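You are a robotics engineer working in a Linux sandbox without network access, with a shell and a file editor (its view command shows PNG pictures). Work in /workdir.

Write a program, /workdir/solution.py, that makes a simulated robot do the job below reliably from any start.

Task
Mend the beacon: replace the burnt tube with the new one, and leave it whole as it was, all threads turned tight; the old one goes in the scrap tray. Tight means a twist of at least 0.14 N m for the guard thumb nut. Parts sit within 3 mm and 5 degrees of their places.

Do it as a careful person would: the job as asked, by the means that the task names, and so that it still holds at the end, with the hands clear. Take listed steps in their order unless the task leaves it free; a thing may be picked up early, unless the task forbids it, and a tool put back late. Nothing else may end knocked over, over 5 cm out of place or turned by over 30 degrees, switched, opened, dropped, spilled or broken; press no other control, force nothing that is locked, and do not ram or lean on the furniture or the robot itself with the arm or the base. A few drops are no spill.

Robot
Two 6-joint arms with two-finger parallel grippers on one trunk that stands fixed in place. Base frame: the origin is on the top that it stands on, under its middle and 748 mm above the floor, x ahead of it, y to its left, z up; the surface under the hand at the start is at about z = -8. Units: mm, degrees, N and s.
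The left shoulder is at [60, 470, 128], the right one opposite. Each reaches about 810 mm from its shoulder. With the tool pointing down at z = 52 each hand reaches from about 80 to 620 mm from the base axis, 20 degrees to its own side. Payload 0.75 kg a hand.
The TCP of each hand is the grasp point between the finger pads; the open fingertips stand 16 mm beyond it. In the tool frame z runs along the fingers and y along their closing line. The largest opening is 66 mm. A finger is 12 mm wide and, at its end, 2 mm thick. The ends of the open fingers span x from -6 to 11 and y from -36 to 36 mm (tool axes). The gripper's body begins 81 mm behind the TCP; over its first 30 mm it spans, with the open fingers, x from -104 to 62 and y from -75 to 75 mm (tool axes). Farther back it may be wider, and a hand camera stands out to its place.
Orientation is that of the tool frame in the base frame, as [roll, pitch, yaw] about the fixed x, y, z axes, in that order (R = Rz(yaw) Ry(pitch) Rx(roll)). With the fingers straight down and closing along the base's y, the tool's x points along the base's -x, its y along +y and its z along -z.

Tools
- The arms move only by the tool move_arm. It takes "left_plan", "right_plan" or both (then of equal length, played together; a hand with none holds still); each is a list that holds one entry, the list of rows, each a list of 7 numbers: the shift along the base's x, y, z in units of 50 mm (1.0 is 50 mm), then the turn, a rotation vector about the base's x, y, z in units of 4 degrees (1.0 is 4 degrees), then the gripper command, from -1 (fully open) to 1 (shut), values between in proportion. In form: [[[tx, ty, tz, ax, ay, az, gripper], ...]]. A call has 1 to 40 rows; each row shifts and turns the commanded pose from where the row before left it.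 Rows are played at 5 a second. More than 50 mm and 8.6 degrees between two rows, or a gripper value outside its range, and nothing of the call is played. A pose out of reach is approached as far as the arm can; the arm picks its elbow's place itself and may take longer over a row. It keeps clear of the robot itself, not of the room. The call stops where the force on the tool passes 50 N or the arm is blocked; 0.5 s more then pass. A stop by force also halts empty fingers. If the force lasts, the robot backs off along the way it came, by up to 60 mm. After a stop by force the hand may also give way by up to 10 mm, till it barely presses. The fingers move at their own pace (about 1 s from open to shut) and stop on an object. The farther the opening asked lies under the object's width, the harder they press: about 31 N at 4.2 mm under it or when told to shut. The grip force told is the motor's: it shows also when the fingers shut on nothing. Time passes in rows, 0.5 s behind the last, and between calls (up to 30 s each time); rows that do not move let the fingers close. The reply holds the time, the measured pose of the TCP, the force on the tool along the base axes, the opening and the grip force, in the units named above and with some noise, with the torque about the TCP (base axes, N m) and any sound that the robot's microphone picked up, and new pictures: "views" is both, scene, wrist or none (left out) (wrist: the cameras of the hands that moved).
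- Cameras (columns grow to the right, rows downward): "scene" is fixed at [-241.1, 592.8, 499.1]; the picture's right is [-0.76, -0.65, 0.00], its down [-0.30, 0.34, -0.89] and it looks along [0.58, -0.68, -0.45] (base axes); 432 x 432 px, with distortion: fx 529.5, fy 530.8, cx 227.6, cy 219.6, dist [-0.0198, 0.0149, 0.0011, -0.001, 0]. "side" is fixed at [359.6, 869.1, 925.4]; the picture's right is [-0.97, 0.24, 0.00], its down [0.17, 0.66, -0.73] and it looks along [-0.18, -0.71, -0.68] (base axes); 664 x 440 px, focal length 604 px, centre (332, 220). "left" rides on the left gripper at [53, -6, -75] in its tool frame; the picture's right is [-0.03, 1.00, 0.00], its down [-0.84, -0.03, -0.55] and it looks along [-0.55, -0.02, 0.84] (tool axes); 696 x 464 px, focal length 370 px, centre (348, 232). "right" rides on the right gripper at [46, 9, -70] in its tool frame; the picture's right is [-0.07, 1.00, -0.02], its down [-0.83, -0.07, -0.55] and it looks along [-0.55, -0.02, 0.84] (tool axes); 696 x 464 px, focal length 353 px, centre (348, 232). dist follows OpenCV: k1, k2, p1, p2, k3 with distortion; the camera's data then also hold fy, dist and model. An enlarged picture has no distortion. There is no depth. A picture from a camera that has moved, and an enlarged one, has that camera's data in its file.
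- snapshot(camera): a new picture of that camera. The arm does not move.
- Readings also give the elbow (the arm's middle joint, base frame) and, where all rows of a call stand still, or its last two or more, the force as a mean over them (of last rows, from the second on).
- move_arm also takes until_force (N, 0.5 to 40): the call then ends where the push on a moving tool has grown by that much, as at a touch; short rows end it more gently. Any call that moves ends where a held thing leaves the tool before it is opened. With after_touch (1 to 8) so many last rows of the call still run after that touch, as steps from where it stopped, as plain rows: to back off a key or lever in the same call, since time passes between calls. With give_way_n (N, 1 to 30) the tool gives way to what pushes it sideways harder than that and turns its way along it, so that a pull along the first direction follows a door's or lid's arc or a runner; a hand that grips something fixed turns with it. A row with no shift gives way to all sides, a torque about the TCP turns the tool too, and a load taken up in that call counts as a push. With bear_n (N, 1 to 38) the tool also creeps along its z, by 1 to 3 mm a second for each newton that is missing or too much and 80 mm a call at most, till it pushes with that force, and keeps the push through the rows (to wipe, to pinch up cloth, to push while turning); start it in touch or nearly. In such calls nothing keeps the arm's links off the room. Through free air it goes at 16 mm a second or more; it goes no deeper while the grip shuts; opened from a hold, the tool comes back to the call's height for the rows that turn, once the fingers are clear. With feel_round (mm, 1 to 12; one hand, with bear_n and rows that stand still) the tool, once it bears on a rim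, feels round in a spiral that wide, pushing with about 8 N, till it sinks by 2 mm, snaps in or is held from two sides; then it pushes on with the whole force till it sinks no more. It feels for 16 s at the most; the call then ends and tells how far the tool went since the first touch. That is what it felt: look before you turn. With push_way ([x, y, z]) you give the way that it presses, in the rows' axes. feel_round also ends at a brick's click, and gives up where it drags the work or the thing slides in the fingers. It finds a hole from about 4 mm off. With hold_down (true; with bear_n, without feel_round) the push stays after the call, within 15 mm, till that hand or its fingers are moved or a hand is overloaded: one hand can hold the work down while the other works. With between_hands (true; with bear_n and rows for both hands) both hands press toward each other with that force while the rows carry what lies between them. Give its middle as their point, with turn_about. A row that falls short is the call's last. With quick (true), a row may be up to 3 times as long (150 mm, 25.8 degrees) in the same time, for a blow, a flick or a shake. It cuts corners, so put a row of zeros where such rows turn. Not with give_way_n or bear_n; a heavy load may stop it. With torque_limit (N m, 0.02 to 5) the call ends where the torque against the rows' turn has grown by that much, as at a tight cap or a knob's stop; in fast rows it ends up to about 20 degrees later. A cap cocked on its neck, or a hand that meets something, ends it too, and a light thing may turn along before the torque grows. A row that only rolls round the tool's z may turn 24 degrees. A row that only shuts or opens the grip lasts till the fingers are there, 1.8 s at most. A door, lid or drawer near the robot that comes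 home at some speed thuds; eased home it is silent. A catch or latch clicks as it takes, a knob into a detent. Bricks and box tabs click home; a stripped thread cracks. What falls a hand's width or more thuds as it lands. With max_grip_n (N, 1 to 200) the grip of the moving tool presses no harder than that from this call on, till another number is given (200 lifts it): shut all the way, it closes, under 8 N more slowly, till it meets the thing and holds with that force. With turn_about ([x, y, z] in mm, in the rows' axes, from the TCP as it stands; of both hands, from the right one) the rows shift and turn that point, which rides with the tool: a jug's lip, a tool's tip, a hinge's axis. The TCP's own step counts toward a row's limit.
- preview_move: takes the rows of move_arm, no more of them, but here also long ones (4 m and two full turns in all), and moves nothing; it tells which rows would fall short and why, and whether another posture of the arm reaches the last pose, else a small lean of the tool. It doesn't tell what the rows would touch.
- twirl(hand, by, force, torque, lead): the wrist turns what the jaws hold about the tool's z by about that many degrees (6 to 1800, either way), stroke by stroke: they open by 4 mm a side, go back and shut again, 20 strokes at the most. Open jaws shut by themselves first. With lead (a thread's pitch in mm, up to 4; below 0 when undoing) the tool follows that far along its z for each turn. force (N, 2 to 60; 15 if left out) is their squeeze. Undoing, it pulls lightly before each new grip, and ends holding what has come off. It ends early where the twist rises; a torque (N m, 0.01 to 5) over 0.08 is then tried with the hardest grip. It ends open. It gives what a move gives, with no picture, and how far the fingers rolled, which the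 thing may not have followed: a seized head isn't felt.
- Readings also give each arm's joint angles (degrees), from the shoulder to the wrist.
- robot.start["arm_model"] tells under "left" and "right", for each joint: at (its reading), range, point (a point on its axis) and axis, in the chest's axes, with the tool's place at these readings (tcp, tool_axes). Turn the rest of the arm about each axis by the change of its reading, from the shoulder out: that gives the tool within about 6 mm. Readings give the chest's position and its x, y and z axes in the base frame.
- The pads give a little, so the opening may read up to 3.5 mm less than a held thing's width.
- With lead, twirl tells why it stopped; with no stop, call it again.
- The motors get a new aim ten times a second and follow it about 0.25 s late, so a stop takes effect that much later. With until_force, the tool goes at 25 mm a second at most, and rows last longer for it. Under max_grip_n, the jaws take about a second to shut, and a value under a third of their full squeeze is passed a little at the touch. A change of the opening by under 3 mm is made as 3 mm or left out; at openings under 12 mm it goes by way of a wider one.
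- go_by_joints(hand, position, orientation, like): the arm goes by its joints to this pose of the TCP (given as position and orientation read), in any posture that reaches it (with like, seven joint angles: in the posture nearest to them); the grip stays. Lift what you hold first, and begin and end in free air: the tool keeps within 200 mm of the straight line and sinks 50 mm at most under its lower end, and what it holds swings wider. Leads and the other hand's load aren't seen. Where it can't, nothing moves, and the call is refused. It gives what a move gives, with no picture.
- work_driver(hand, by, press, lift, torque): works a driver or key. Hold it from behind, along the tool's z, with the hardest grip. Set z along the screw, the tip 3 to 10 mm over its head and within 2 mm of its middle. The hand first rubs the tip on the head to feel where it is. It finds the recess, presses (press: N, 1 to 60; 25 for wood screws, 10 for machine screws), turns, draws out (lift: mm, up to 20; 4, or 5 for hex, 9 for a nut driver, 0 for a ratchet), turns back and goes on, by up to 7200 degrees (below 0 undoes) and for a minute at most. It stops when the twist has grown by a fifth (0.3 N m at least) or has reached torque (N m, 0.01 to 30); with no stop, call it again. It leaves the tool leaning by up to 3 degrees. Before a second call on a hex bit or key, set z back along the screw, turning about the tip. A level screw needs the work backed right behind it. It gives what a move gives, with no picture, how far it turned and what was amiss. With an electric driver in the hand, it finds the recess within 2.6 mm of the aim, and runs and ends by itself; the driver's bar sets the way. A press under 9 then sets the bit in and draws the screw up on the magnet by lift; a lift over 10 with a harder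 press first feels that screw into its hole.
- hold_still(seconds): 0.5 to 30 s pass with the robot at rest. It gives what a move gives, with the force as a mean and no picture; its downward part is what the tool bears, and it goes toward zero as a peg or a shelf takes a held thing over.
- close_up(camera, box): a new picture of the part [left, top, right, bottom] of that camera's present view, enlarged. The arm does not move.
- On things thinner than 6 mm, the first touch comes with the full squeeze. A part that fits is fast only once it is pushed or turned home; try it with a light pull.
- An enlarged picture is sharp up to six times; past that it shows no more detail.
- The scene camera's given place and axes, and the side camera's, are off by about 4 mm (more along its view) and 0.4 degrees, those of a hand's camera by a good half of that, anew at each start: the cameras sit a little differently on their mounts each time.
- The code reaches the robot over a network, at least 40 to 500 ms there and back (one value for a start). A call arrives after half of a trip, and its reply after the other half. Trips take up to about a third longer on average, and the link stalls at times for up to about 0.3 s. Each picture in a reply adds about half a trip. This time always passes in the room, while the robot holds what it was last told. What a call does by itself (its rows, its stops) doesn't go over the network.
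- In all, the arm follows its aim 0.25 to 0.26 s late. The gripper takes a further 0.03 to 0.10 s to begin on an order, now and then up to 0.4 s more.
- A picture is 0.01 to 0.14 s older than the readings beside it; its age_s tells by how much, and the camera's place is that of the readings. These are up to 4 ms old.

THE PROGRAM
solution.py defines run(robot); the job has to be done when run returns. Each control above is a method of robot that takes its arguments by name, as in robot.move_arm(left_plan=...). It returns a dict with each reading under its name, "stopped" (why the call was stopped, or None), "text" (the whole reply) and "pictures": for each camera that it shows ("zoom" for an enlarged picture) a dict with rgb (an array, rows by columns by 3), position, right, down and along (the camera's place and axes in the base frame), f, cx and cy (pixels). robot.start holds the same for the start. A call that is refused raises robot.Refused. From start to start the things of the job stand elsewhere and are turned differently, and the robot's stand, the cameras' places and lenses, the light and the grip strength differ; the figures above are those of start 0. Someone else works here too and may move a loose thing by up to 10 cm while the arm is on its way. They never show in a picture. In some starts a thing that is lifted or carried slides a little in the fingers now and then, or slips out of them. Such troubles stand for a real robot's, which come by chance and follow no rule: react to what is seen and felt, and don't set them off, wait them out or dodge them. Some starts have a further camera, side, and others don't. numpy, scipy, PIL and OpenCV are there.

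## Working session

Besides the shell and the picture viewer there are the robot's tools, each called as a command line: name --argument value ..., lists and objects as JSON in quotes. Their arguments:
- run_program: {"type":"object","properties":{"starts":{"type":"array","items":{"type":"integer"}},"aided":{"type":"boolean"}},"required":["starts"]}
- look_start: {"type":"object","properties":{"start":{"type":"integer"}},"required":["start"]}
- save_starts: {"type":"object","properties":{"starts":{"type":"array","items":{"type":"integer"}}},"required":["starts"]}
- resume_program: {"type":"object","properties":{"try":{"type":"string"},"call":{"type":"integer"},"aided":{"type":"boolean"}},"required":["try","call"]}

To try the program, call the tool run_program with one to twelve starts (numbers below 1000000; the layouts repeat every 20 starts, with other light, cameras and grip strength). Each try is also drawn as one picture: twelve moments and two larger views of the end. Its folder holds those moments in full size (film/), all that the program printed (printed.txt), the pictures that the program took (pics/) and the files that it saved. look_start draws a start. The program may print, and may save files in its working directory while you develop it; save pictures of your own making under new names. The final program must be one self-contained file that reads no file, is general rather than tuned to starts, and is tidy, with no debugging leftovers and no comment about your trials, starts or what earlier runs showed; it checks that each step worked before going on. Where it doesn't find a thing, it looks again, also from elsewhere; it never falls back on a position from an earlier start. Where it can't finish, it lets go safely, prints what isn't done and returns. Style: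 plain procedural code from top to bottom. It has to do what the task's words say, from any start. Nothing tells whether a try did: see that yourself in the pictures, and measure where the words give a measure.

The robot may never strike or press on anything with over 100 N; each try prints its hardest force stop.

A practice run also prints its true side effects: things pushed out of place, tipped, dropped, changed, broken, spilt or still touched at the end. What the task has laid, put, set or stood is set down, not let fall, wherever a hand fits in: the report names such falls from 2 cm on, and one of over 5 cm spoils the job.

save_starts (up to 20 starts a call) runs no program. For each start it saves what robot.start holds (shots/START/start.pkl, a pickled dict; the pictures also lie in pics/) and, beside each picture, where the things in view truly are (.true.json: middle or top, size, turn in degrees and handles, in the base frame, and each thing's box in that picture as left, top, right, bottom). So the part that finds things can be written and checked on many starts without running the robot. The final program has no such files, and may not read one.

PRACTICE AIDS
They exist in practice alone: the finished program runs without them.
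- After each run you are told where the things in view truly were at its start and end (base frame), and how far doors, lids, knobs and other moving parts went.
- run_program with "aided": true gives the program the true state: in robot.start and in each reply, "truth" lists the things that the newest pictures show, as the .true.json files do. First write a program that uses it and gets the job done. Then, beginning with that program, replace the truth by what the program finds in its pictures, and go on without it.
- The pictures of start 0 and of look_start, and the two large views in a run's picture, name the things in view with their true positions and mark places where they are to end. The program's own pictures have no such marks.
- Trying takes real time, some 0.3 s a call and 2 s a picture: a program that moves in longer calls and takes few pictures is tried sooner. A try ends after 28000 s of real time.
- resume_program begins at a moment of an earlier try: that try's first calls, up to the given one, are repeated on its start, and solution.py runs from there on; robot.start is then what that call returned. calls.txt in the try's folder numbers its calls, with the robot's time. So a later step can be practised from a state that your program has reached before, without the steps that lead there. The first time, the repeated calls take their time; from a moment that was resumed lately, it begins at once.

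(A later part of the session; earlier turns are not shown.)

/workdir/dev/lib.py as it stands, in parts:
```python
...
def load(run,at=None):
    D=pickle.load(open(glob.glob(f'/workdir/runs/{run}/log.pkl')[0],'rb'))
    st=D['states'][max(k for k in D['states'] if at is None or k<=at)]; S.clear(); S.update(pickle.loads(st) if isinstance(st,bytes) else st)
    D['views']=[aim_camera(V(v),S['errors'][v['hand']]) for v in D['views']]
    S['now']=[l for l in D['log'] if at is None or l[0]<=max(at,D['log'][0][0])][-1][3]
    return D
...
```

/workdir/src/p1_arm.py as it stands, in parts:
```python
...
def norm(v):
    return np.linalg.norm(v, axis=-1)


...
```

```bash
cd /workdir && cat dev/build.py dev/wrap.py dev/ed.py dev/trace.txt dev/exp.py; ls runs
```

```text
"""build.py [final] | [exp.py] [TRY CALL]"""
import sys,glob,pickle,base64,zlib
a=sys.argv[1:]
src=''.join(open(f).read() for f in sorted(glob.glob('/workdir/src/p*.py')))
if a[:1]!=['final']:
    exp=open(a.pop(0)).read() if a and a[0].endswith('.py') else ''
    st,at='',0
    if a:
        at=int(a[1]); st=pickle.load(open(f'/workdir/runs/{a[0]}/log.pkl','rb'))['states'][int(a[2]) if a[2:] else at]; st=base64.b64encode(zlib.compress(st if isinstance(st,bytes) else pickle.dumps(st))).decode()
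    src+=f'\nRESUME_AT={at}\nRESUME_STATE="{st}"\nTRACE={open("/workdir/dev/trace.txt").read()!r}\n'+exp+open('/workdir/dev/wrap.py').read()
open('/workdir/solution.py','w').write(src.rstrip()+'\n'); compile(src,'solution.py','exec'); print(len(src.split('\n')),'lines')

# ======== development wrapper (not part of the final program)
import pickle as _pk, copy as _cp, traceback as _tb, time as _tm
np.set_printoptions(precision=2, suppress=True, linewidth=200)
_LOG=[]; _VIEWS=[]; _FITS=[]; _STATES={}; _N=[RESUME_AT]; _TRUTH={}
_call0,_look0,_fit0,_search0=call,look,fit,search
def _small(S): return {k:v for k,v in S.items() if k not in('robot','now','views','finger views')}
def _snap(x): return {k:_snap(v) for k,v in x.items()} if isinstance(x,dict) else x
def call(control,**k):
    _STATES.setdefault(_N[0],_snap(_small(S)))
    r=_call0(control,**k); _N[0]+=1
    _LOG.append((_N[0],control,k,{a:b for a,b in S['now'].items() if a not in('pictures','arm_model')}))
    if r.get('heard') or r['stopped']: say('  !',r.get('heard',''),(r['stopped'] or '')[:70],[S['now'][h+'_ft_torque'][2] for h in HANDS])
    for t in r.get('truth',[]): _TRUTH[t['name']]=t
    _LOG[-1][3]['lead']=_cp.deepcopy(S.get('play')); _LOG[-1][3]['goal']=_GOAL.pop() if _GOAL else None
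    return r
_GOAL=[]; _move0=move
def move(hand,p,R,step=30):
    _GOAL[:]=[(np.array(p,float),R)]; return _move0(hand,p,R,step)
def look(hand):
    v=_look0(hand); v['id']=len(_VIEWS); v['n']=_N[0]
    _VIEWS.append({**{k:x for k,x in v.items() if k!='image'},'png':cv2.imencode('.png',S['now']['pictures'][hand]['rgb'])[1],'width':opening(hand),'truth':S['now'].get('truth')})
    return v
_depth=[0]
def _note(views,t,others):
    if not _depth[0]:
        who=[f.name for f in _tb.extract_stack()[:-2]][-3:]
        for v in views: _FITS.append(dict(view=v.get('id'),n=v.get('n'),kind=t.get('kind'),p=t['p'],R=t['R'],size=t['size'],match=t['match'],who=who,C=v['C'],VR=v['R'],px=project(v,edges(v,t,[*others,v['fingers']])[:,:3]).astype(np.float32)))
def fit(views,t,sigma,others=(),**k):
    r=_fit0(views,t,sigma,others,**k); _note(views,r,others); return r
def search(view,g,span,sigma,others=(),tries=4):
    _depth[0]+=1
    try: r=_search0(view,g,span,sigma,others,tries)
    finally: _depth[0]-=1
    _note([view],r,others); return r
_OUT=open('say.txt','w')
def say(*a): print('[%d %.0fs]'%(_N[0],S['now']['t']),*a,file=_OUT,flush=True)
def show(h,tag=''):
    r=S['now']; say(tag,pose(h)[0],'F',r[h+'_ft_force'],r[h+'_ft_torque'],'w',r[h+'_width'],r[h+'_grasp_force'],r['stopped'] or '')
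def tr(*names):
    r=call('snapshot',camera='scene')
    for t in r.get('truth',[]):
        if not names or any(n in t['name'] for n in names): print('      T',t['name'],t.get('centre'),t['yaw'],t.get('tilt'),t.get('foot_top_z'))
def szoom(p,half=40,cam='scene'):
    c=call('snapshot',camera=cam)['pictures'][cam]; d=np.array(p)-c['position']; u=np.array([d@c['right'],d@c['down']])/(d@c['along'])*c['f']+[c['cx'],c['cy']]
    call('close_up',camera=cam,box=[int(x) for x in(u[0]-half,u[1]-half,u[0]+half,u[1]+half)])
def mark(tag=''):
    _STATES[_N[0]]=_snap(_small(S)); say('MARK',tag)
def _brief(x):
    if isinstance(x,dict) and 'p' in x: return '<%s %s yaw %.1f tilt %.1f m %.2f>'%(x.get('kind'),x['p'].round(1),heading(x['R'][:,0]),tilt(x['R']),x.get('match',-1))
    if isinstance(x,dict): return '{..}'
    if isinstance(x,np.ndarray): return str(x.round(2)) if x.ndim==1 and x.size<16 else 'A'
    if isinstance(x,(list,tuple)): return '('+' '.join(_brief(y) for y in x[:3])+')'
    if isinstance(x,float): return '%.2f'%x
    return str(x)
def _trace(name,marks):
    f=globals()[name]
    def g(*a,**k):
        if marks: mark(name+_brief(a))
        r=f(*a,**k); say(' '*2+name+_brief(a),'->',_brief(r)); return r
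    globals()[name]=g
for _n in TRACE.split():
    if _n.strip('*') in globals(): _trace(_n.strip('*'),_n.endswith('*'))
_run0=globals().get('run')
def run(robot):
    t0=_tm.time()
    try:
        if RESUME_STATE:
            import base64,zlib
            S.update(_pk.loads(zlib.decompress(base64.b64decode(RESUME_STATE)))); S['robot']=robot; S['now']=robot.start; S['things']['base']=S['base']
        (globals().get('experiment') or _run0)(robot)
    except Exception: print(_tb.format_exc())
    mark('end'); print('real',_tm.time()-t0,'cpu',_tm.process_time())
    _pk.dump(dict(log=_LOG,views=_VIEWS,fits=_FITS,states=_STATES),open('log.pkl','wb'))
"""helpers to edit src by function name"""
import re,glob
def _find(name):
    for f in sorted(glob.glob('/workdir/src/p*.py')):
        s=open(f).read(); m=re.search(r'^def %s\(.*?(?=^\S|\Z)'%name,s.replace('\ndef %s('%name,'\ndef %s('%name),flags=re.S|re.M)
        if m: return f,s,m
    raise KeyError(name)
def put(text,after=None):
    """replace each def in text (or insert it after the previous one / `after`)"""
    for block in re.split(r'\n\n\n(?=def )',text.strip('\n')):
        name=re.match(r'def (\w+)',block)[1]
        try:
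            f,s,m=_find(name); tail=m[0][len(m[0].rstrip('\n')):]; s=s[:m.start()]+block+tail+s[m.end():]
        except KeyError:
            f,s,m=_find(after); e=m.start()+len(m[0].rstrip('\n')); s=s[:e]+'\n\n\n'+block+s[e:]
        open(f,'w').write(s); after=name
def drop(*names):
    for name in names:
        f,s,m=_find(name); s=s[:m.start()]+s[m.end():]; open(f,'w').write(s.rstrip('\n')+'\n')
def sub(a,b):
    hits=[f for f in glob.glob('/workdir/src/p*.py') if a in open(f).read()]
    assert len(hits)==1 and open(hits[0]).read().count(a)==1,(a,hits)
    s=open(hits[0]).read(); open(hits[0],'w').write(s.replace(a,b))
look_round* stand_tube* take_off* pull_tube* scrap_tube* put_on* screw_on* turn_tight* turn_off sight_on_beacon sink find lift_nut wrench push_home find_base choose_stance plan_pull
def nutT(h):
    r=call('snapshot',camera=h); p=pose(h)[0]
    t=min((t for t in r['truth'] if 'nut' in t['name']),key=lambda t:norm(np.array(t['centre'])-p)); b=_TRUTH['beacon base']
    return t['centre'],t['yaw'],t.get('tilt'),b['centre'],b['yaw'],b.get('tilt')
def experiment(robot):
    h='right'; nut=raised(seated('nut',S['stud']),5.5); w=19
    def turn_by(a,d=.3,n=1):
        nonlocal nut
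        nut=centre_on_nut(h,nut,-a/2)
        half=S['aim'][h][1][:,2]*a/2
        there=[row(h,width=w-d)]+[row(h,rotation=half,width=w-d)]*2+[row(h,width=w-d)]
        back=[row(h)]+[row(h,rotation=-half)]*2+[row(h)]
        play(h,(there+back)*n,max_grip_n=200,quick=True); say(a,d,n,nutT(h))
    turn_by(-40,2); turn_by(40); turn_by(-40); turn_by(-40); turn_by(-40)
    call('close_up',camera=h,box=[250,170,400,290])
    nut=centre_on_nut(h,nut,0); grip(h,0,20); p,R=pose(h)
    for z in (2,4,6,9,12):
        lower(h,p+UP*z,R,2,UP); show(h,z); say(nutT(h))
001_start0
004_start16
005_start16
006_start16
007_start16
007_start5
008_start16
008_start2
009_start16
010_start16
011_start16
012_start16
013_start16
014_start16
015_start16
016_start1
016_start10
016_start14
016_start16
016_start2
016_start3
017_start1
017_start14
017_start17
017_start2
018_start14
018_start2
019_start14
019_start2
020_start14
020_start17
020_start2
021_start2
022_start14
023_start14
024_start14
025_start14
026_start14
027_start14
028_start14
029_start14
030_start0
030_start1
030_start2
030_start3
030_start4
030_start5
031_start1
032_start1
```

```bash
cd /workdir && cat dev/ov.py dev/lib.py dev/bt.py dev/ft.py dev/lg.py | head -150; nproc; cat runs/032_start1/say.txt | cut -c1-250 | tail -20
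```

```text
"""ov.py RUN [from to] [filter]  : tile views with their fits -> dev/t.png (env K scale, N columns, CROP)"""
import os
exec(open('/workdir/dev/lib.py').read())
a=sys.argv[1:]
D=load(a[0]+'*' if len(a[0])<4 else a[0])
lo,hi=(int(a[1]),int(a[2])) if len(a)>2 else (0,10**6)
flt=a[3] if len(a)>3 else ''
K=float(os.environ.get('K',.7)); ims=[]
for v in D['views']:
    if not lo<=v['n']<=hi: continue
    fs=[f for f in D['fits'] if f['view']==v['id']]
    if flt and not any(flt in ' '.join(f['who']) for f in fs): continue
    im=draw(v,[] if os.environ.get('RAW') else [f['px'] for f in fs[-3:]],K)
    if os.environ.get('CROP'):
        c=[int(float(x)*K) for x in os.environ['CROP'].split(',')]; im=im[c[1]:c[3],c[0]:c[2]].copy()
    ims.append(label(im,'%d %s '%(v['n'],v['hand'][0])+' '.join('%s:%.2f'%(f['kind'],f['match']) for f in fs[-3:])))
ims=ims[::int(os.environ.get('STEP',1))]
print(len(ims)); tile(ims,min(len(ims),int(os.environ.get('N',3))))
import glob,pickle,sys,time,json
exec(''.join(open(f).read() for f in sorted(glob.glob('/workdir/src/p*.py'))))
np.set_printoptions(precision=2,suppress=True,linewidth=200)
class V(dict):
    def __missing__(s,k):
        if k=='rgb': return cv2.imdecode(s['png'],1)
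        if k=='image': s[k]=cv2.GaussianBlur(s['rgb'].astype(np.float32),(0,0),.8); return s[k]
        raise KeyError(k)
def load(run,at=None):
    D=pickle.load(open(glob.glob(f'/workdir/runs/{run}/log.pkl')[0],'rb'))
    st=D['states'][max(k for k in D['states'] if at is None or k<=at)]; S.clear(); S.update(pickle.loads(st) if isinstance(st,bytes) else st)
    D['views']=[aim_camera(V(v),S['errors'][v['hand']]) for v in D['views']]
    S['now']=[l for l in D['log'] if at is None or l[0]<=max(at,D['log'][0][0])][-1][3]
    return D
def draw(v,Es,k=2,cols=((0,255,0),(255,0,255),(0,255,255))*9):
    im=cv2.resize(v['rgb'],None,fx=k,fy=k,interpolation=cv2.INTER_CUBIC if k>1 else cv2.INTER_AREA)
    for E,col in zip(Es,cols):
        for u in (E if E.shape[1]==2 else project(v,E[:,:3])):
            if abs(u).max()<5000: cv2.circle(im,tuple(np.round(((u+.5)*k-.5)*16).astype(int)),12 if k>1 else 6,col,-1,cv2.LINE_AA,4)
    return im[:,:,::-1].copy()
def label(im,s): cv2.putText(im,s,(3,14),0,.45,(0,0,0),3); cv2.putText(im,s,(3,14),0,.45,(0,255,255),1); return im
def tile(ims,n,f='/workdir/dev/t.png'):
    ims=list(ims)+[0*ims[0]]*(-len(ims)%n); cv2.imwrite(f,np.vstack([np.hstack(ims[i:i+n]) for i in range(0,len(ims),n)]))
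"""bt.py RUN from to [min]: truth of base & nuts at each look, with nut fit"""
exec(open('/workdir/dev/lib.py').read())
a=sys.argv[1:]; D=load(a[0]); lo,hi=int(a[1]),int(a[2]); mn=float(a[3]) if a[3:] else -1
last=None
for v in D['views']:
    if not lo<=v['n']<=hi or not v.get('truth'): continue
    b=[t for t in v['truth'] if t['name']=='beacon base']
    if not b: continue
    cur=np.r_[b[0]['centre'][:2],b[0]['yaw']]
    d=cur-last if last is not None else cur*0
    fs=[f for f in D['fits'] if f['view']==v['id']]
    if abs(d).max()>mn or last is None:
        last=cur
        print(v['n'],v['hand'][0],cur,'d',d.round(1),'nuts',[(t['centre'],t['yaw']) for t in v['truth'] if 'nut' in t['name'] and fs and norm(np.array(t['centre'])-fs[0]['p'])<30],[(f['who'][-1],f['kind'],f['p'].round(1).tolist(),round(float(heading(f['R'][:,0]))),round(float(f['match']),2)) for f in fs[:2]])
"""ft.py RUN from to name,name : truth and fits at each look"""
exec(open('/workdir/dev/lib.py').read())
a=sys.argv[1:]; D=load(a[0]); names=a[3].split(',')
for v in D['views']:
    if int(a[1])<=v['n']<=int(a[2]):
        fs=[f for f in D['fits'] if f['view']==v['id']]; tip=v['fingers']['p']
        print(v['n'],' '.join('%s%s y%d t%s'%(t['name'][-4:],[int(c) for c in t['centre']],t['yaw'],t.get('tilt')) for t in v['truth'] or [] if any(n in t['name'] for n in names) and norm((np.array(t['centre'])-tip)[:2])<90),'|',' '.join('%s%s y%.1f t%.1f m%.2f'%(f['kind'],f['p'].round(1).tolist(),heading(f['R'][:,0]),tilt(f['R']),f['match']) for f in fs[:4]))
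"""lg.py RUN from to : per-call poses"""
exec(open('/workdir/dev/lib.py').read())
a=sys.argv[1:]; D=load(a[0]); lo,hi=int(a[1]),int(a[2])
for n,c,k,r in D['log']:
    if lo<=n<=hi and c!='snapshot':
      S['now']=r
      for h in HANDS:
        if h+'_plan' in k or k.get('hand')==h:
            rows=np.array(k[h+'_plan'][0]) if h+'_plan' in k else np.zeros((1,7)); p,R=pose(h)
            print(n,h[0],'r%d'%len(rows),'d',(rows[:,:3].sum(0)*50).round(1),'tip',(p+R@TIP).round(1),'miss',(p+R@TIP-r['goal'][0]-r['goal'][1]@TIP).round(1) if r.get('goal') else '-','q',joints(h).round(0),'F',r[h+'_ft_force'],'T',r[h+'_ft_torque'][2],'w',r[h+'_width'],r[h+'_grasp_force'],r['stopped'] or '', r['lead'][h].round(1).ravel() if len(a)>3 else '')
2
[284 479s] -40 2 1 ([253.0, -78.0, 52.0], 108.0, 0, [209.0, -40.0, 27.0], -41.0, 0)
[290 486s]   !  stopped in row 3 (right hand): the held thing left the tool; the comma [0.0, -0.07]
[291 486s] 40 0.3 1 ([254.0, -77.0, 52.0], 80.0, 0, [210.0, -39.0, 27.0], -40.0, 0)
[298 493s] -40 0.3 1 ([255.0, -69.0, 52.0], 110.0, 0, [211.0, -32.0, 27.0], -40.0, 0)
[305 500s] -40 0.3 1 ([252.0, -59.0, 52.0], 140.0, 0, [207.0, -22.0, 27.0], -39.0, 0)
[308 503s] -40 0.3 1 ([251.0, -60.0, 52.0], 171.0, 0, [207.0, -23.0, 27.0], -39.0, 0)
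[310 503s] MARK end
```

View /workdir/start0/pics/000_scene.png

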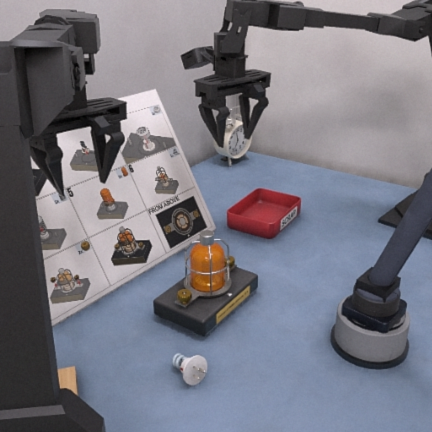

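```bash
cd /workdir && cat > dev/a.py <<'E'
exec(open('/workdir/dev/lib.py').read())
for s in (0,2,3,5):
    D=load('030_start%d'%s); print('start',s)
    L=D['log']; tv={v['n']:v for v in D['views']}
    def base(n,d):
        while n not in tv and 0<n<3000: n+=d
        v=tv.get(n)
        if not v: return None
        b=[t for t in v['truth'] if t['name']=='beacon base']; nu=[t for t in v['truth'] if 'nut' in t['name'] and norm((np.array(t['centre'])-v['fingers']['p'])[:2])<40]
        return (b[0]['yaw'] if b else None, nu[0]['yaw'] if nu else None, nu[0]['centre'][2]-b[0]['centre'][2] if nu and b else None)
    k=0
    for i,(n,c,a,r) in enumerate(L):
        if a.get('torque_limit',0)>0.1:
            k+=1
            if k>14: break
            h='left' if 'left_plan' in a else 'right'; r0=L[i-1][3]
            print(n,h[0],a['torque_limit'],'T',r0[h+'_ft_torque'][2],r[h+'_ft_torque'][2],'Fz',r0[h+'_ft_force'][2],r[h+'_ft_force'][2],'q6',r0[h+'_joint angles'][6],r[h+'_joint angles'][6],'w',r[h+'_width'],r[h+'_grasp_force'],(r['stopped'] or '')[:90],base(n,-1),base(n,1))
E
python dev/a.py; ls runs/030_start5; cat runs/030_start5/*.json 2>/dev/null | head -c 1500
```

```text
start 0
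98 l 0.6 T 0.02 -0.04 Fz 11.9 7.1 q6 144.8 175.2 w 18.6 31.3  (None, None, None) (None, None, None)
223 l 0.6 T 0.23 -0.18 Fz 5.3 3.0 q6 -80.0 -40.8 w 18.6 30.9  (None, None, None) (None, None, None)
start 2
126 l 0.6 T 0.04 -0.08 Fz 4.7 5.9 q6 -40.1 -0.9 w 18.4 33.6  (-96.0, 144.0, 21.0) (-96.0, -177.0, 21.0)
211 l 0.6 T 0.06 -0.46 Fz 10.3 7.6 q6 -39.4 -0.8 w 17.7 33.3  (-43.0, 112.0, 25.0) (-29.0, 126.0, 25.0)
start 3
99 r 0.6 T -0.06 -0.09 Fz 5.5 3.4 q6 -21.8 -61.5 w 19.5 30.8  (-76.0, -10.0, 22.0) (-76.0, 26.0, 22.0)
170 r 0.6 T -0.05 -0.08 Fz 9.3 5.7 q6 -21.0 -60.1 w 18.5 31.2  (-76.0, -155.0, 25.0) (-76.0, -121.0, 25.0)
193 r 0.6 T 0.03 -0.09 Fz 9.6 9.1 q6 -32.7 -71.5 w 18.6 31.2  (-65.0, 81.0, 25.0) (-65.0, 115.0, 25.0)
255 r 0.6 T 0.05 -0.1 Fz 9.2 8.4 q6 -32.3 -71.3 w 18.9 31.6  (-65.0, 41.0, 25.0) (-65.0, 72.0, 25.0)
401 r 0.6 T -0.1 -0.12 Fz 8.2 8.7 q6 -30.8 -69.7 w 19.0 30.3  (-66.0, -27.0, 25.0) (-66.0, 13.0, 25.0)
546 r 0.6 T 0.04 -0.13 Fz 7.9 8.6 q6 -30.5 -69.4 w 19.3 30.9  (-66.0, -140.0, 25.0) (-66.0, -106.0, 25.0)
692 r 0.6 T 0.06 -0.13 Fz 9.1 10.0 q6 -29.3 -68.4 w 18.7 31.3  (-67.0, 108.0, 25.0) (-67.0, 150.0, 25.0)
837 r 0.6 T 0.09 -0.1 Fz 8.5 10.0 q6 -28.2 -67.4 w 19.3 31.3  (-67.0, -8.0, 25.0) (-67.0, 25.0, 25.0)
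start 5
132 l 0.6 T -0.05 -0.17 Fz 10.4 7.9 q6 107.3 146.7 w 18.2 33.3  (-127.0, 9.0, 22.0) (-128.0, 49.0, 22.0)
211 l 0.6 T 0.09 -0.14 Fz 7.8 5.8 q6 -95.5 -56.4 w 19.5 33.0  (-129.0, 126.0, 22.0) (-129.0, 164.0, 22.0)
1176 l 0.22 T -0.15 -0.36 Fz 8.9 0.8 q6 137.4 122.2 w 18.2 33.1 stopped in row 8 (left hand): the torque grew by the amount asked; the commanded pose is n (-136.0, -106.0, 21.0) (-136.0, -106.0, 21.0)
1183 l 0.17 T -0.13 -0.47 Fz 10.9 0.2 q6 137.9 123.6 w 18.2 32.6 stopped in row 8 (left hand): the torque grew by the amount asked; the commanded pose is n (-136.0, -106.0, 21.0) (-136.0, -176.0, -21.0)
1665 l 0.22 T -0.03 -0.24 Fz 8.6 2.6 q6 -84.3 -107.4 w 18.2 33.7 stopped in row 11 (left hand): the torque grew by the amount asked; the commanded pose is  (-154.0, 101.0, 21.0) (-153.0, 90.0, 21.0)
1672 l 0.17 T -0.08 -0.33 Fz 10.3 3.9 q6 -83.0 -85.0 w 19.5 33.1 stopped in row 3 (left hand): the torque grew by the amount asked; the commanded pose is n (-153.0, 90.0, 21.0) None
calls.txt
film
film.png
log.pkl
pics
printed.txt
say.txt
solution.py
```

```bash
cd /workdir && for r in runs/030_start* runs/02[3-9]* runs/016*; do echo $r $(grep real $r/printed.txt | cut -c1-60) $(tail -1 $r/say.txt 2>/dev/null) $(stat -c %y $r/film.png | cut -c12-19); done; grep MARK runs/030_start5/say.txt | cut -c1-80
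```

```text
runs/030_start0 real 1355.5725240707397 cpu 53.887848944 [851 1610s] MARK end 00:00:00
runs/030_start1 real 391.97693610191345 cpu 47.083389582 [197 390s] MARK end 00:00:00
runs/030_start2 real 562.796587228775 cpu 63.887630784 [250 530s] MARK end 00:00:00
runs/030_start3 real 2620.6412224769592 cpu 61.952227397 [973 2657s] MARK end 00:00:00
runs/030_start4 real 1386.5418031215668 cpu 531.385249575 [695 1138s] MARK end 00:00:00
runs/030_start5 real 2313.8301396369934 cpu 70.747178398 [1679 2624s] MARK end 00:00:00
runs/023_start14 real 81.26372480392456 cpu 1.718923021 00:00:00
runs/024_start14 real 57.83686828613281 cpu 1.520144112 00:00:00
runs/025_start14 real 238.3832573890686 cpu 4.284908144 00:00:00
runs/026_start14 real 167.0034463405609 cpu 8.668015581 00:00:00
runs/027_start14 real 294.77362537384033 cpu 2.540118748 00:00:00
runs/028_start14 real 49.60108828544617 cpu 4.350196522 00:00:00
runs/029_start14 real 307.5844738483429 cpu 10.950226296 00:00:00
runs/016_start1 real 19.07180643081665 cpu 0.563511351 00:00:00
runs/016_start10 real 17.97992181777954 cpu 0.561051673 00:00:00
runs/016_start14 real 17.45986557006836 cpu 0.569436336 00:00:00
runs/016_start16 real 19.045148134231567 cpu 0.542220872 00:00:00
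runs/016_start2 real 16.024507999420166 cpu 0.557679305 00:00:00
runs/016_start3 real 18.063451051712036 cpu 0.582071786 00:00:00
[0 0s] MARK look_round()
[52 112s] MARK stand_tube()
[115 218s] MARK take_off(left first nut 60)
[195 400s] MARK take_off(left second nut -60)
[281 617s] MARK take_off(left guard)
[315 662s] MARK take_off(left dome)
[347 703s] MARK take_off(left lens)
[378 743s] MARK take_off(left ring)
[411 785s] MARK scrap_tube()
[411 785s] MARK pull_tube()
[553 1016s] MARK put_on(left new tube)
[553 1016s] MARK stand_tube()
[621 1119s] MARK put_on(left ring)
[676 1184s] MARK put_on(left lens)
[794 1321s] MARK put_on(left dome)
[926 1473s] MARK put_on(left guard)
[1017 1578s] MARK screw_on(first nut)
[1017 1578s] MARK put_on(left first nut 60)
[1121 1702s] MARK turn_tight(left <nut [230.8  25.6  34.3] yaw -138.2 tilt 0.1 m
[1188 1904s] MARK screw_on(second nut)
[1188 1904s] MARK put_on(left second nut -60)
[1586 2380s] MARK turn_tight(left <nut [317.5 102.2  35.7] yaw -135.6 tilt 0.3 m
[1679 2624s] MARK end
```

```bash
cd /workdir && sed -n '/^def nutT/,/development wrapper/p' runs/031_start1/solution.py; cut -c1-200 runs/031_start1/say.txt; cat runs/032_start1/printed.txt | tail -8
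```

```text
def nutT(h):
    r=call('snapshot',camera=h); p=pose(h)[0]
    t=min((t for t in r['truth'] if 'nut' in t['name']),key=lambda t:norm(np.array(t['centre'])-p)); b=_TRUTH['beacon base']
    return t['centre'],t['yaw'],t.get('tilt'),b['centre'],b['yaw']
def experiment(robot):
    h='right'; nut=seated('nut',S['stud'])
    nut=centre_on_nut(h,nut,0)
    grip(h,0); show(h,'full'); w=opening(h)
    for d in (-1,-.5,0,.5,1,2):
        grip(h,29); S['width'][h]=w-d; play(h,[row(h)]*4); show(h,'d %s'%d)
    last=nutT(h)
    for d,pre in ((0,0),(.5,0),(1,0),(-.5,0),(0,1),(.5,1),(-.5,1))+((0.3,0),)*16:
        nut=centre_on_nut(h,nut,20)
        half=S['aim'][h][1][:,2]*-20
        there=[row(h,width=w-d)]*pre+[row(h,rotation=half,width=w-d)]*2+[row(h,width=w-d)]
        back=[row(h,rotation=-half)]*2+[row(h)]
        t0=S['now']['t']; n=40//len(there+back)
        play(h,(there+back)*n,max_grip_n=200,quick=True,torque_limit=.1)
        now=nutT(h); say(d,pre,'per stroke',(now[1]-last[1])%360/n,'dt %.1f'%(S['now']['t']-t0),now,nut['p'][2].round(2)); last=now

# ======== development wrapper (not part of the final program)
[137 211s] full [256.44 -79.02  56.76] F [1.4, 1.2, 1.0] [0.0, 0.02, 0.03] w 19.0 33.2 
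[139 214s] d -1 [256.53 -78.72  56.66] F [1.0, 0.8, -0.5] [-0.03, -0.03, -0.07] w 20.1 0.9 
[141 217s] d -0.5 [256.53 -78.72  56.66] F [0.4, 1.2, -0.2] [-0.07, -0.01, -0.02] w 19.9 2.8 
[143 221s]   !  stopped in row 4 (right hand): the held thing left the tool; the comma [0.05, 0.0]
[143 221s] d 0 [256.62 -78.7   56.68] F [0.8, 2.0, 0.8] [-0.06, 0.14, 0.0] w 18.9 33.0 stopped in row 4 (right hand): the held thing left the tool; the commanded pose is now the measured one
[145 224s] d 0.5 [256.75 -79.02  56.86] F [0.4, 0.2, 0.8] [-0.11, 0.03, -0.01] w 19.6 8.9 
[147 227s] d 1 [256.93 -78.9   56.88] F [0.7, 1.2, 0.4] [-0.1, 0.12, 0.02] w 19.6 9.3 
[149 230s] d 2 [257.15 -79.19  56.59] F [1.8, 0.4, 1.3] [-0.05, 0.05, 0.02] w 19.4 14.3 
[157 237s]   !  stopped in row 3 (right hand): the held thing left the tool; the comma [0.01, -0.06]
[158 237s] 0 0 per stroke 5.833333333333333 dt 1.4 ([257.0, -81.0, 47.0], 15.0, 0, [228.0, -31.0, 27.0], -60.0) 38.23
[165 253s] 0.5 0 per stroke 30.5 dt 11.0 ([255.0, -83.0, 47.0], -162.0, 0, [227.0, -32.0, 27.0], -61.0) 37.89
[170 263s] 1 0 per stroke 34.333333333333336 dt 7.8 ([254.0, -84.0, 48.0], 44.0, 0, [226.0, -33.0, 27.0], -62.0) 38.47
[175 274s] -0.5 0 per stroke 23.833333333333332 dt 8.3 ([253.0, -84.0, 48.0], -173.0, 0, [226.0, -33.0, 27.0], -62.0) 38.86
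[178 279s]   !  stopped in row 11 (right hand): the held thing left the tool; the comm [-0.03, -0.08]
[179 279s] 0 1 per stroke 15.2 dt 4.0 ([254.0, -84.0, 48.0], -97.0, 0, [226.0, -33.0, 27.0], -62.0) 39.25
[183 284s]   !  stopped in row 4 (right hand): the held thing left the tool; the comma [-0.02, -0.1]
[184 284s] 0.5 1 per stroke 7.2 dt 1.7 ([253.0, -84.0, 48.0], -61.0, 0, [226.0, -33.0, 27.0], -62.0) 39.38
[189 296s] -0.5 1 per stroke 30.4 dt 8.6 ([253.0, -84.0, 49.0], 91.0, 0, [226.0, -33.0, 27.0], -62.0) 39.2
[193 305s] 0.3 0 per stroke 31.166666666666668 dt 7.8 ([251.0, -85.0, 49.0], -82.0, 0, [225.0, -34.0, 27.0], -63.0) 39.69
[200 320s] 0.3 0 per stroke 33.833333333333336 dt 10.7 ([252.0, -85.0, 50.0], 121.0, 0, [225.0, -33.0, 27.0], -63.0) 40.04
[205 330s] 0.3 0 per stroke 32.333333333333336 dt 8.2 ([251.0, -85.0, 50.0], -45.0, 0, [225.0, -34.0, 27.0], -63.0) 40.69
[211 344s] 0.3 0 per stroke 33.166666666666664 dt 10.6 ([250.0, -86.0, 51.0], 154.0, 0, [225.0, -34.0, 27.0], -64.0) 41.11
[215 357s] 0.3 0 per stroke 34.333333333333336 dt 11.4 ([249.0, -86.0, 51.0], 0.0, 0, [224.0, -34.0, 27.0], -64.0) 41.39
[221 370s] 0.3 0 per stroke 33.0 dt 10.7 ([248.0, -87.0, 52.0], -162.0, 0, [223.0, -35.0, 27.0], -65.0) 42.21
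[226 383s] 0.3 0 per stroke 29.0 dt 10.2 ([248.0, -87.0, 52.0], 12.0, 0, [223.0, -34.0, 27.0], -65.0) 42.47
[231 392s]   !  stopped in row 21 (right hand): the held thing left the tool; the comm [0.0, -0.09]
[232 392s] 0.3 0 per stroke 17.666666666666668 dt 6.1 ([248.0, -87.0, 52.0], 118.0, 2, [223.0, -34.0, 27.0], -65.0) 42.94
[237 406s] 0.3 0 per stroke 36.833333333333336 dt 10.6 ([247.0, -87.0, 52.0], -21.0, 0, [223.0, -34.0, 27.0], -65.0) 43.16
[242 416s]   !  stopped in row 28 (right hand): the torque grew by the amount asked; t [-0.04, 0.05]
[243 416s] 0.3 0 per stroke 17.333333333333332 dt 7.3 ([248.0, -87.0, 52.0], 83.0, 0, [223.0, -34.0, 27.0], -64.0) 43.02
[249 430s] 0.3 0 per stroke 0.3333333333333333 dt 9.4 ([249.0, -86.0, 52.0], 85.0, 0, [224.0, -35.0, 27.0], -64.0) 43.53
[252 434s]   !  stopped in row 9 (right hand): the torque grew by the amount asked; th [-0.02, 0.11]
[253 434s] 0.3 0 per stroke 58.833333333333336 dt 3.3 ([249.0, -87.0, 52.0], 78.0, 0, [223.0, -35.0, 27.0], -63.0) 43.35
[259 442s]   !  stopped in row 10 (right hand): the torque grew by the amount asked; t [-0.01, 0.08]
[260 442s] 0.3 0 per stroke 1.1666666666666667 dt 3.3 ([249.0, -87.0, 52.0], 85.0, 0, [223.0, -35.0, 27.0], -63.0) 43.28
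[266 457s] 0.3 0 per stroke 0.16666666666666666 dt 11.1 ([249.0, -87.0, 52.0], 86.0, 0, [223.0, -35.0, 27.0], -63.0) 43.62
[272 465s]   !  stopped in row 9 (right hand): the torque grew by the amount asked; th [-0.01, 0.08]
[273 465s] 0.3 0 per stroke 59.166666666666664 dt 3.3 ([251.0, -86.0, 52.0], 81.0, 0, [224.0, -35.0, 27.0], -62.0) 43.03
[277 472s]   !  stopped in row 16 (right hand): the torque grew by the amount asked; t [-0.01, 0.12]
[278 472s] 0.3 0 per stroke 1.0 dt 4.5 ([252.0, -85.0, 52.0], 87.0, 0, [224.0, -34.0, 27.0], -61.0) 43.18
[278 472s] MARK end
  File "solution.py", line 1435, in centre_on_nut
    nut = sight_nut(hand, nut)
  File "solution.py", line 1405, in sight_nut
    nut = search(view, [dict(nut, R=base["R"])], [8, 8, 0], [3, 3, 1.5, 0, 0, 0])
                        ~~~~^^^^^^^^^^^^^^^^^^
TypeError: 'NoneType' object is not iterable

real 46.247753858566284 cpu 1.258703126
```

```bash
cd /workdir && python dev/lg.py 030_start5 420 470 | sed 's/miss.*F \[/F [/' | cut -c1-130; python dev/lg.py 030_start5 600 616 | sed 's/miss.*F \[/F [/'| cut -c1-130; grep '!' runs/030_start5/say.txt | head -8
```

```text
420 l r1 d [ -3.2   4.4 -10.5] tip [236.9  78.5  40.9] F [-0.7, -0.1, 3.4] T 0.03 w 51.0 0.0  
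421 l r1 d [-0.9  0.3 -5.7] tip [236.4  77.   40.7] F [-4.1, 3.4, 11.2] T 0.27 w 50.6 0.0  
422 l r1 d [ 0.3  1.2 -2.9] tip [236.2  77.2  40.2] F [-4.2, 5.7, 13.0] T 0.19 w 50.9 0.1  
423 l r4 d [ -5.1  10.6 -11. ] tip [234.2  81.7  34.7] F [1.6, -1.5, 13.0] T -0.07 w 51.0 0.0  
424 r r15 d [ -57.9  299.2 -190. ] tip [243.5 -20.2 132.6] F [-2.2, -4.6, -0.6] T 0.1 w 65.9 0.1  
425 r r2 d [0. 0. 0.] tip [243.4 -19.7 132.5] F [-3.2, -4.7, -0.3] T 0.13 w 37.0 0.1  
426 r r4 d [ -2.2  58.  -66. ] tip [241.7  38.1  65.9] F [-2.1, -4.7, 1.6] T 0.03 w 37.0 0.0  
428 r r2 d [ -3.4  20.3 -18.1] tip [238.   57.8  48.7] F [-2.5, -5.1, 1.5] T 0.06 w 37.0 0.0  
430 r r1 d [ 0.3  2.3 -4.7] tip [239.3  59.4  43.2] F [-2.0, -5.9, 0.6] T 0.04 w 37.0 0.1  
431 r r1 d [-1.2  4.9 -2.2] tip [237.9  64.4  41.1] F [-2.1, -5.5, 2.3] T 0.03 w 37.0 0.0  
432 r r1 d [ 0.  2. -5.] tip [237.5  66.1  35.6] F [-2.9, -5.6, 1.0] T 0.06 w 37.0 0.1  
433 r r1 d [-0.5  4.  -1.1] tip [236.7  69.9  34.6] F [-2.3, -4.8, 2.0] T 0.05 w 37.0 0.0  
434 r r2 d [0. 0. 0.] tip [237.1  71.1  34.3] F [-2.5, -7.0, 1.7] T 0.0 w 21.4 32.6  
435 l r3 d [ 3.4 -4.7  5.3] tip [233.9  81.8  34.7] F [-2.9, 1.2, 11.6] T 0.07 w 51.0 0.1  
436 r r3 d [ 1.9 -0.5  5.6] tip [237.2  71.1  34.3] F [-0.3, -2.2, 0.7] T 0.26 w 21.4 33.2  
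437 l r3 d [0. 0. 0.] tip [234.7  80.9  34.9] F [-2.2, 1.2, 11.1] T 0.07 w 50.7 0.1  
438 r r4 d [3.6 3.  6.6] tip [237.2  71.1  34.5] F [-1.4, -3.8, -5.2] T 0.04 w 21.4 33.0  
439 l r3 d [ 1.1 -1.4  8.2] tip [235.1  81.7  35.3] F [0.1, 0.3, 6.2] T 0.04 w 50.9 0.0  
440 r r5 d [ 4.7  5.9 18.1] tip [238.   71.9  36. ] F [-1.4, -3.5, -9.3] T 0.14 w 21.4 32.8  
441 l r4 d [-1.1  1.4 -8.2] tip [236.   80.7  35.3] F [-2.1, 0.7, 12.1] T 0.12 w 50.9 0.0  
442 r r4 d [2.3 1.5 1.6] tip [238.5  71.9  36.5] F [-4.8, -9.6, -9.7] T 0.03 w 21.4 33.2  
443 l r3 d [ 0.9 -0.8  7.2] tip [235.7  82.   35.7] F [0.7, -2.4, 6.8] T 0.05 w 51.2 0.0  
444 r r5 d [2.9 0.6 3.1] tip [247.2  74.5  41.1] F [-0.8, -1.7, -11.9] T 0.09 w 21.4 32.8  
445 l r5 d [ -3.5   3.5 -12.1] tip [235.6  83.1  32.5] F [-0.5, 0.4, 13.4] T -0.02 w 51.2 0.1  
446 r r5 d [ 1.3 -0.7 14.4] tip [247.2  73.2  37.9] F [1.8, 3.9, -20.0] T 0.12 w 21.4 33.1  
447 l r4 d [0.2 1.2 4.1] tip [235.9  85.3  31.7] F [0.0, -2.6, 8.1] T 0.17 w 51.4 0.7  
448 r r4 d [3.  1.7 7.3] tip [247.5  73.4  38.5] F [1.8, 2.8, -21.1] T 0.23 w 21.4 33.4  
449 l r5 d [ -1.    5.  -11.9] tip [234.7  84.7  31.4] F [-1.8, 0.5, 17.3] T -0.01 w 51.2 0.1  
450 r r4 d [3.  1.5 7.4] tip [248.2  73.7  38.7] F [-0.8, 1.0, -21.5] T 0.27 w 21.4 32.7  
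451 l r3 d [ 0.5 -0.3  2.4] tip [235.1  84.7  31.5] F [-1.3, -2.0, 17.8] T 0.07 w 51.2 0.0  
452 r r4 d [2.9 1.4 7.4] tip [249.5  74.8  40.3] F [0.1, 4.1, -27.3] T 0.06 w 21.4 33.0  
453 l r3 d [-1.8 -0.1 -2.8] tip [236.4  84.7  32.2] F [-1.5, 1.8, 20.5] T 0.12 w 51.2 0.0  
454 r r4 d [2.9 1.3 7.5] tip [249.6  74.7  40.3] F [-0.8, 1.6, -28.7] T 0.62 w 21.4 32.9  
455 l r3 d [0. 0. 0.] tip [236.3  84.8  32. ] F [-0.3, -0.2, 18.8] T 0.06 w 51.2 0.1  
456 r r4 d [2.9 1.2 7.5] tip [250.   75.1  40.9] F [-2.6, -3.5, -30.2] T 0.52 w 21.4 32.7  
457 l r3 d [0. 0. 0.] tip [237.8  85.   32.5] F [-1.8, 2.3, 19.0] T 0.03 w 51.2 0.0  
458 r r4 d [2.9 1.1 7.6] tip [251.2  75.6  41.8] F [-3.2, -2.4, -33.2] T 0.48 w 21.8 33.5  
459 l r3 d [-0.  0.  0.] tip [239.5  85.2  33.5] F [0.6, 2.6, 22.3] T -0.18 w 51.2 0.1  
460 r r4 d [2.8 1.  7.6] tip [254.   76.5  43.8] F [-3.0, -1.0, -32.7] T 0.38 w 21.8 33.0  
461 r r12 d [-20.9 -15.6 -89.5] tip [252.2  75.5  40.7] F [-1.7, 0.4, -5.9] T 0.13 w 21.8 33.3  
462 r r2 d [0. 0. 0.] tip [252.2  76.6  41.9] F [-0.6, -1.5, 0.4] T 0.03 w 37.8 0.1  
463 r r3 d [-14.4 -38.1  26.4] tip [237.2  41.8  65.9] F [2.9, 5.5, -3.0] T 0.01 w 37.8 0.1  
464 r r1 d [ 3.  -2.2 -0. ] tip [240.2  38.6  65.8] F [3.6, 6.8, -1.4] T 0.05 w 37.8 0.1  
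466 r r3 d [ 17.4  25.1 -25. ] tip [256.3  60.2  47.2] F [-3.0, -5.9, 1.2] T 0.08 w 37.8 0.0  
468 r r1 d [-3.8  3.6 -4.3] tip [256.8  61.9  42.9] F [-2.7, -4.5, 0.7] T -0.05 w 37.8 0.0  
469 r r1 d [-2.   3.6 -3.4] tip [253.9  65.3  39.4] F [-2.2, -5.0, 2.6] T 0.03 w 37.8 0.0  
470 r r1 d [ 1.   4.2 -2.9] tip [255.6  70.   37.3] F [-2.9, -4.8, 1.2] T 0.02 w 37.8 0.1  
600 l r1 d [-0.4 -0.3 -2.5] tip [274.4  64.6  37.4] F [0.2, -0.5, 7.2] T -0.02 w 21.6 18.3  
601 l r1 d [-0.4  0.  -2.5] tip [274.4  64.5  36.7] F [0.0, 3.0, 7.1] T 0.07 w 21.6 17.2  
602 l r1 d [-0.5  0.2 -2.2] tip [274.1  64.7  35.9] F [0.4, 1.6, 8.5] T 0.06 w 21.6 17.6  
603 l r1 d [-0.3  0.1 -2.3] tip [274.3  64.6  34.9] F [0.3, 0.5, 12.6] T 0.07 w 21.6 17.6  
604 l r1 d [-0.4  0.  -1. ] tip [274.3  64.6  34.8] F [-1.2, 5.4, 10.5] T 0.14 w 21.6 18.1  
605 l r1 d [-0.4 -0.1 -0.7] tip [274.3  64.6  34.7] F [-3.8, 3.6, 12.6] T 0.18 w 21.6 17.4  
607 l r2 d [0. 0. 0.] tip [274.3  64.6  34.7] F [-0.7, 2.2, 11.6] T 0.09 w 21.3 32.2  
608 l r3 d [-0.3  2.6 -1.1] tip [274.2  64.5  34.5] F [-1.3, 3.8, 10.9] T 0.16 w 21.3 32.5  
609 l r3 d [ 1.8  6.4 -1.3] tip [274.   64.7  34.3] F [0.2, -4.7, 10.0] T 0.12 w 21.3 32.4  
610 l r4 d [ 0.7  0.4 -7.6] tip [274.1  64.8  33.5] F [-3.6, -0.1, 17.2] T 0.23 w 21.3 32.2  
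611 l r3 d [-0.5  2.6 -5. ] tip [274.1  64.6  33.2] F [0.0, -2.7, 18.6] T 0.21 w 21.3 32.5  
612 l r3 d [-0.5  2.6 -4.5] tip [273.9  64.4  29.1] F [-0.5, -7.1, 19.7] T 0.31 w 21.3 31.9  
613 l r4 d [-1.3  4.  -0.8] tip [273.7  64.5  28.7] F [3.4, -12.3, 19.0] T 0.32 w 21.3 32.6  
614 l r5 d [  1.7 -21.6  30.1] tip [273.9  65.   29.4] F [0.3, 3.3, 0.5] T 0.16 w 21.3 32.1  
616 l r1 d [0.2 0.5 0.7] tip [273.9  64.9  29.4] F [1.3, -2.6, 3.5] T 0.07 w 21.3 32.3  
[532 981s]   ! pop  [0.02, -0.13]
[612 1108s]   ! snap  [0.31, 0.06]
[1169 1875s]   !  stopped in row 21 (left hand): the torque grew by the amount asked; th [-0.24, -0.05]
[1176 1886s]   !  stopped in row 8 (left hand): the torque grew by the amount asked; the [-0.36, 0.0]
[1183 1898s]   !  stopped in row 8 (left hand): the torque grew by the amount asked; the [-0.47, -0.04]
[1658 2587s]   !  stopped in row 33 (left hand): the torque grew by the amount asked; th [-0.05, -0.01]
[1665 2601s]   !  stopped in row 11 (left hand): the torque grew by the amount asked; th [-0.24, -0.03]
[1672 2611s]   !  stopped in row 3 (left hand): the torque grew by the amount asked; the [-0.33, -0.01]
```

```bash
cd /workdir && cat runs/*/say.txt | grep '!' | sed 's/.*hand)//; s/\[.*//' | sort | uniq -c; grep -n '!' runs/030_start4/say.txt | head; grep -v MARK runs/030_start4/say.txt | cut -c1-170 | sed -n 1,60p
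```

```text
      5 
      4 : the force on the tool passed its limit a 
      2 : the held thing left the tool; the comm 
      4 : the held thing left the tool; the comma 
      5 : the torque grew by the amount asked; t 
      6 : the torque grew by the amount asked; th 
      3 : the torque grew by the amount asked; the 
38:[456 678s]   ! pop  [-0.11, -0.02]
47:[534 770s]   ! snap  [-0.1, 0.08]
50:[597 914s]   !  stopped in row 5 (left hand): the force on the tool passed its limit a [0.14, 0.03]
51:[608 940s]   !  stopped in row 7 (left hand): the force on the tool passed its limit a [0.07, 0.01]
53:[625 983s]   !  stopped in row 7 (left hand): the force on the tool passed its limit a [-0.2, -0.05]
54:[637 995s]   !  stopped in row 5 (left hand): the force on the tool passed its limit a [-0.01, -0.03]
[52 90s]   plan_pull() -> {..}
[52 90s]   look_round() -> None
[54 104s]   find(left new tube) -> <tube [264.3 259.4  16.8] yaw 139.8 tilt 102.5 m 0.95>
[83 133s]   find(left new tube) -> <tube [301.3 128.7  16.2] yaw 79.9 tilt 102.8 m 0.97>
[111 169s]   find(left new tube) -> <tube [300.6 127.2   7.6] yaw 60.2 tilt 0.1 m 0.68>
[111 169s]   stand_tube() -> <tube [300.6 127.2   7.6] yaw 60.2 tilt 0.1 m 0.68>
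[111 169s]   choose_stance(60) -> left
[114 172s]   sight_on_beacon(left nut 60) -> <nut [205.2 147.1  38. ] yaw -29.7 tilt 0.2 m 0.78>
[129 190s]   wrench(left -1 0.60) -> False
[183 323s]   lift_nut(left first nut <nut [205.5 141.4  41.6] yaw -31.5 tilt 0.0 m 0.82>) -> True
[183 323s]   turn_off(left first nut <nut [205.2 147.1  38. ] yaw -29.7 tilt 0.2 m 0.78>) -> True
[197 337s]   take_off(left first nut 60) -> None
[197 337s]   choose_stance(-60) -> left
[200 341s]   sight_on_beacon(left nut -60) -> <nut [104.8 203.1  37.6] yaw -32.2 tilt 0.2 m 0.88>
[216 360s]   wrench(left -1 0.60) -> False
[268 479s]   lift_nut(left second nut <nut [103.2 204.   42. ] yaw -31.4 tilt 0.0 m 0.74>) -> True
[268 479s]   turn_off(left second nut <nut [104.8 203.1  37.6] yaw -32.2 tilt 0.2 m 0.88>) -> True
[282 494s]   take_off(left second nut -60) -> None
[286 498s]   sight_on_beacon(left guard 0) -> <guard [152.4 174.5  34.4] yaw -31.3 tilt 0.3 m 0.64>
[315 527s]   take_off(left guard) -> None
[318 531s]   sight_on_beacon(left dome 0) -> <dome [152.9 174.   29.9] yaw -31.5 tilt 0.3 m 0.97>
[346 558s]   take_off(left dome) -> None
[349 562s]   sight_on_beacon(left lens 0) -> <lens [152.3 174.4  29.8] yaw -31.3 tilt 0.5 m 0.95>
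[379 591s]   take_off(left lens) -> None
[383 595s]   sight_on_beacon(left ring 0) -> <ring [152.2 175.7  33.6] yaw -31.2 tilt 0.7 m 0.74>
[410 621s]   take_off(left ring) -> None
[410 621s]   plan_pull() -> {..}
[456 678s]   ! pop  [-0.11, -0.02]
[461 688s]   pull_tube() -> None
[481 713s]   scrap_tube() -> None
[485 720s]   find(left new tube) -> <tube [300.3 126.9   7.9] yaw 60.2 tilt 0.1 m 0.72>
[485 720s]   stand_tube() -> <tube [300.3 126.9   7.9] yaw 60.2 tilt 0.1 m 0.72>
[518 750s]   sink(left [156.57 177.43  51.14] A) -> 5.92
[528 761s]   push_home(left) -> False
[534 770s]   ! snap  [-0.1, 0.08]
[593 905s]   find(left new tube) -> <tube [454.8 -62.   16.2] yaw -126.6 tilt 112.4 m 0.61>
[597 914s]   !  stopped in row 5 (left hand): the force on the tool passed its limit a [0.14, 0.03]
[608 940s]   !  stopped in row 7 (left hand): the force on the tool passed its limit a [0.07, 0.01]
[621 975s]   find(left new tube) -> <tube [444.6  13.6  16.2] yaw -165.7 tilt 103.5 m 0.60>
[625 983s]   !  stopped in row 7 (left hand): the force on the tool passed its limit a [-0.2, -0.05]
[637 995s]   !  stopped in row 5 (left hand): the force on the tool passed its limit a [-0.01, -0.03]
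```

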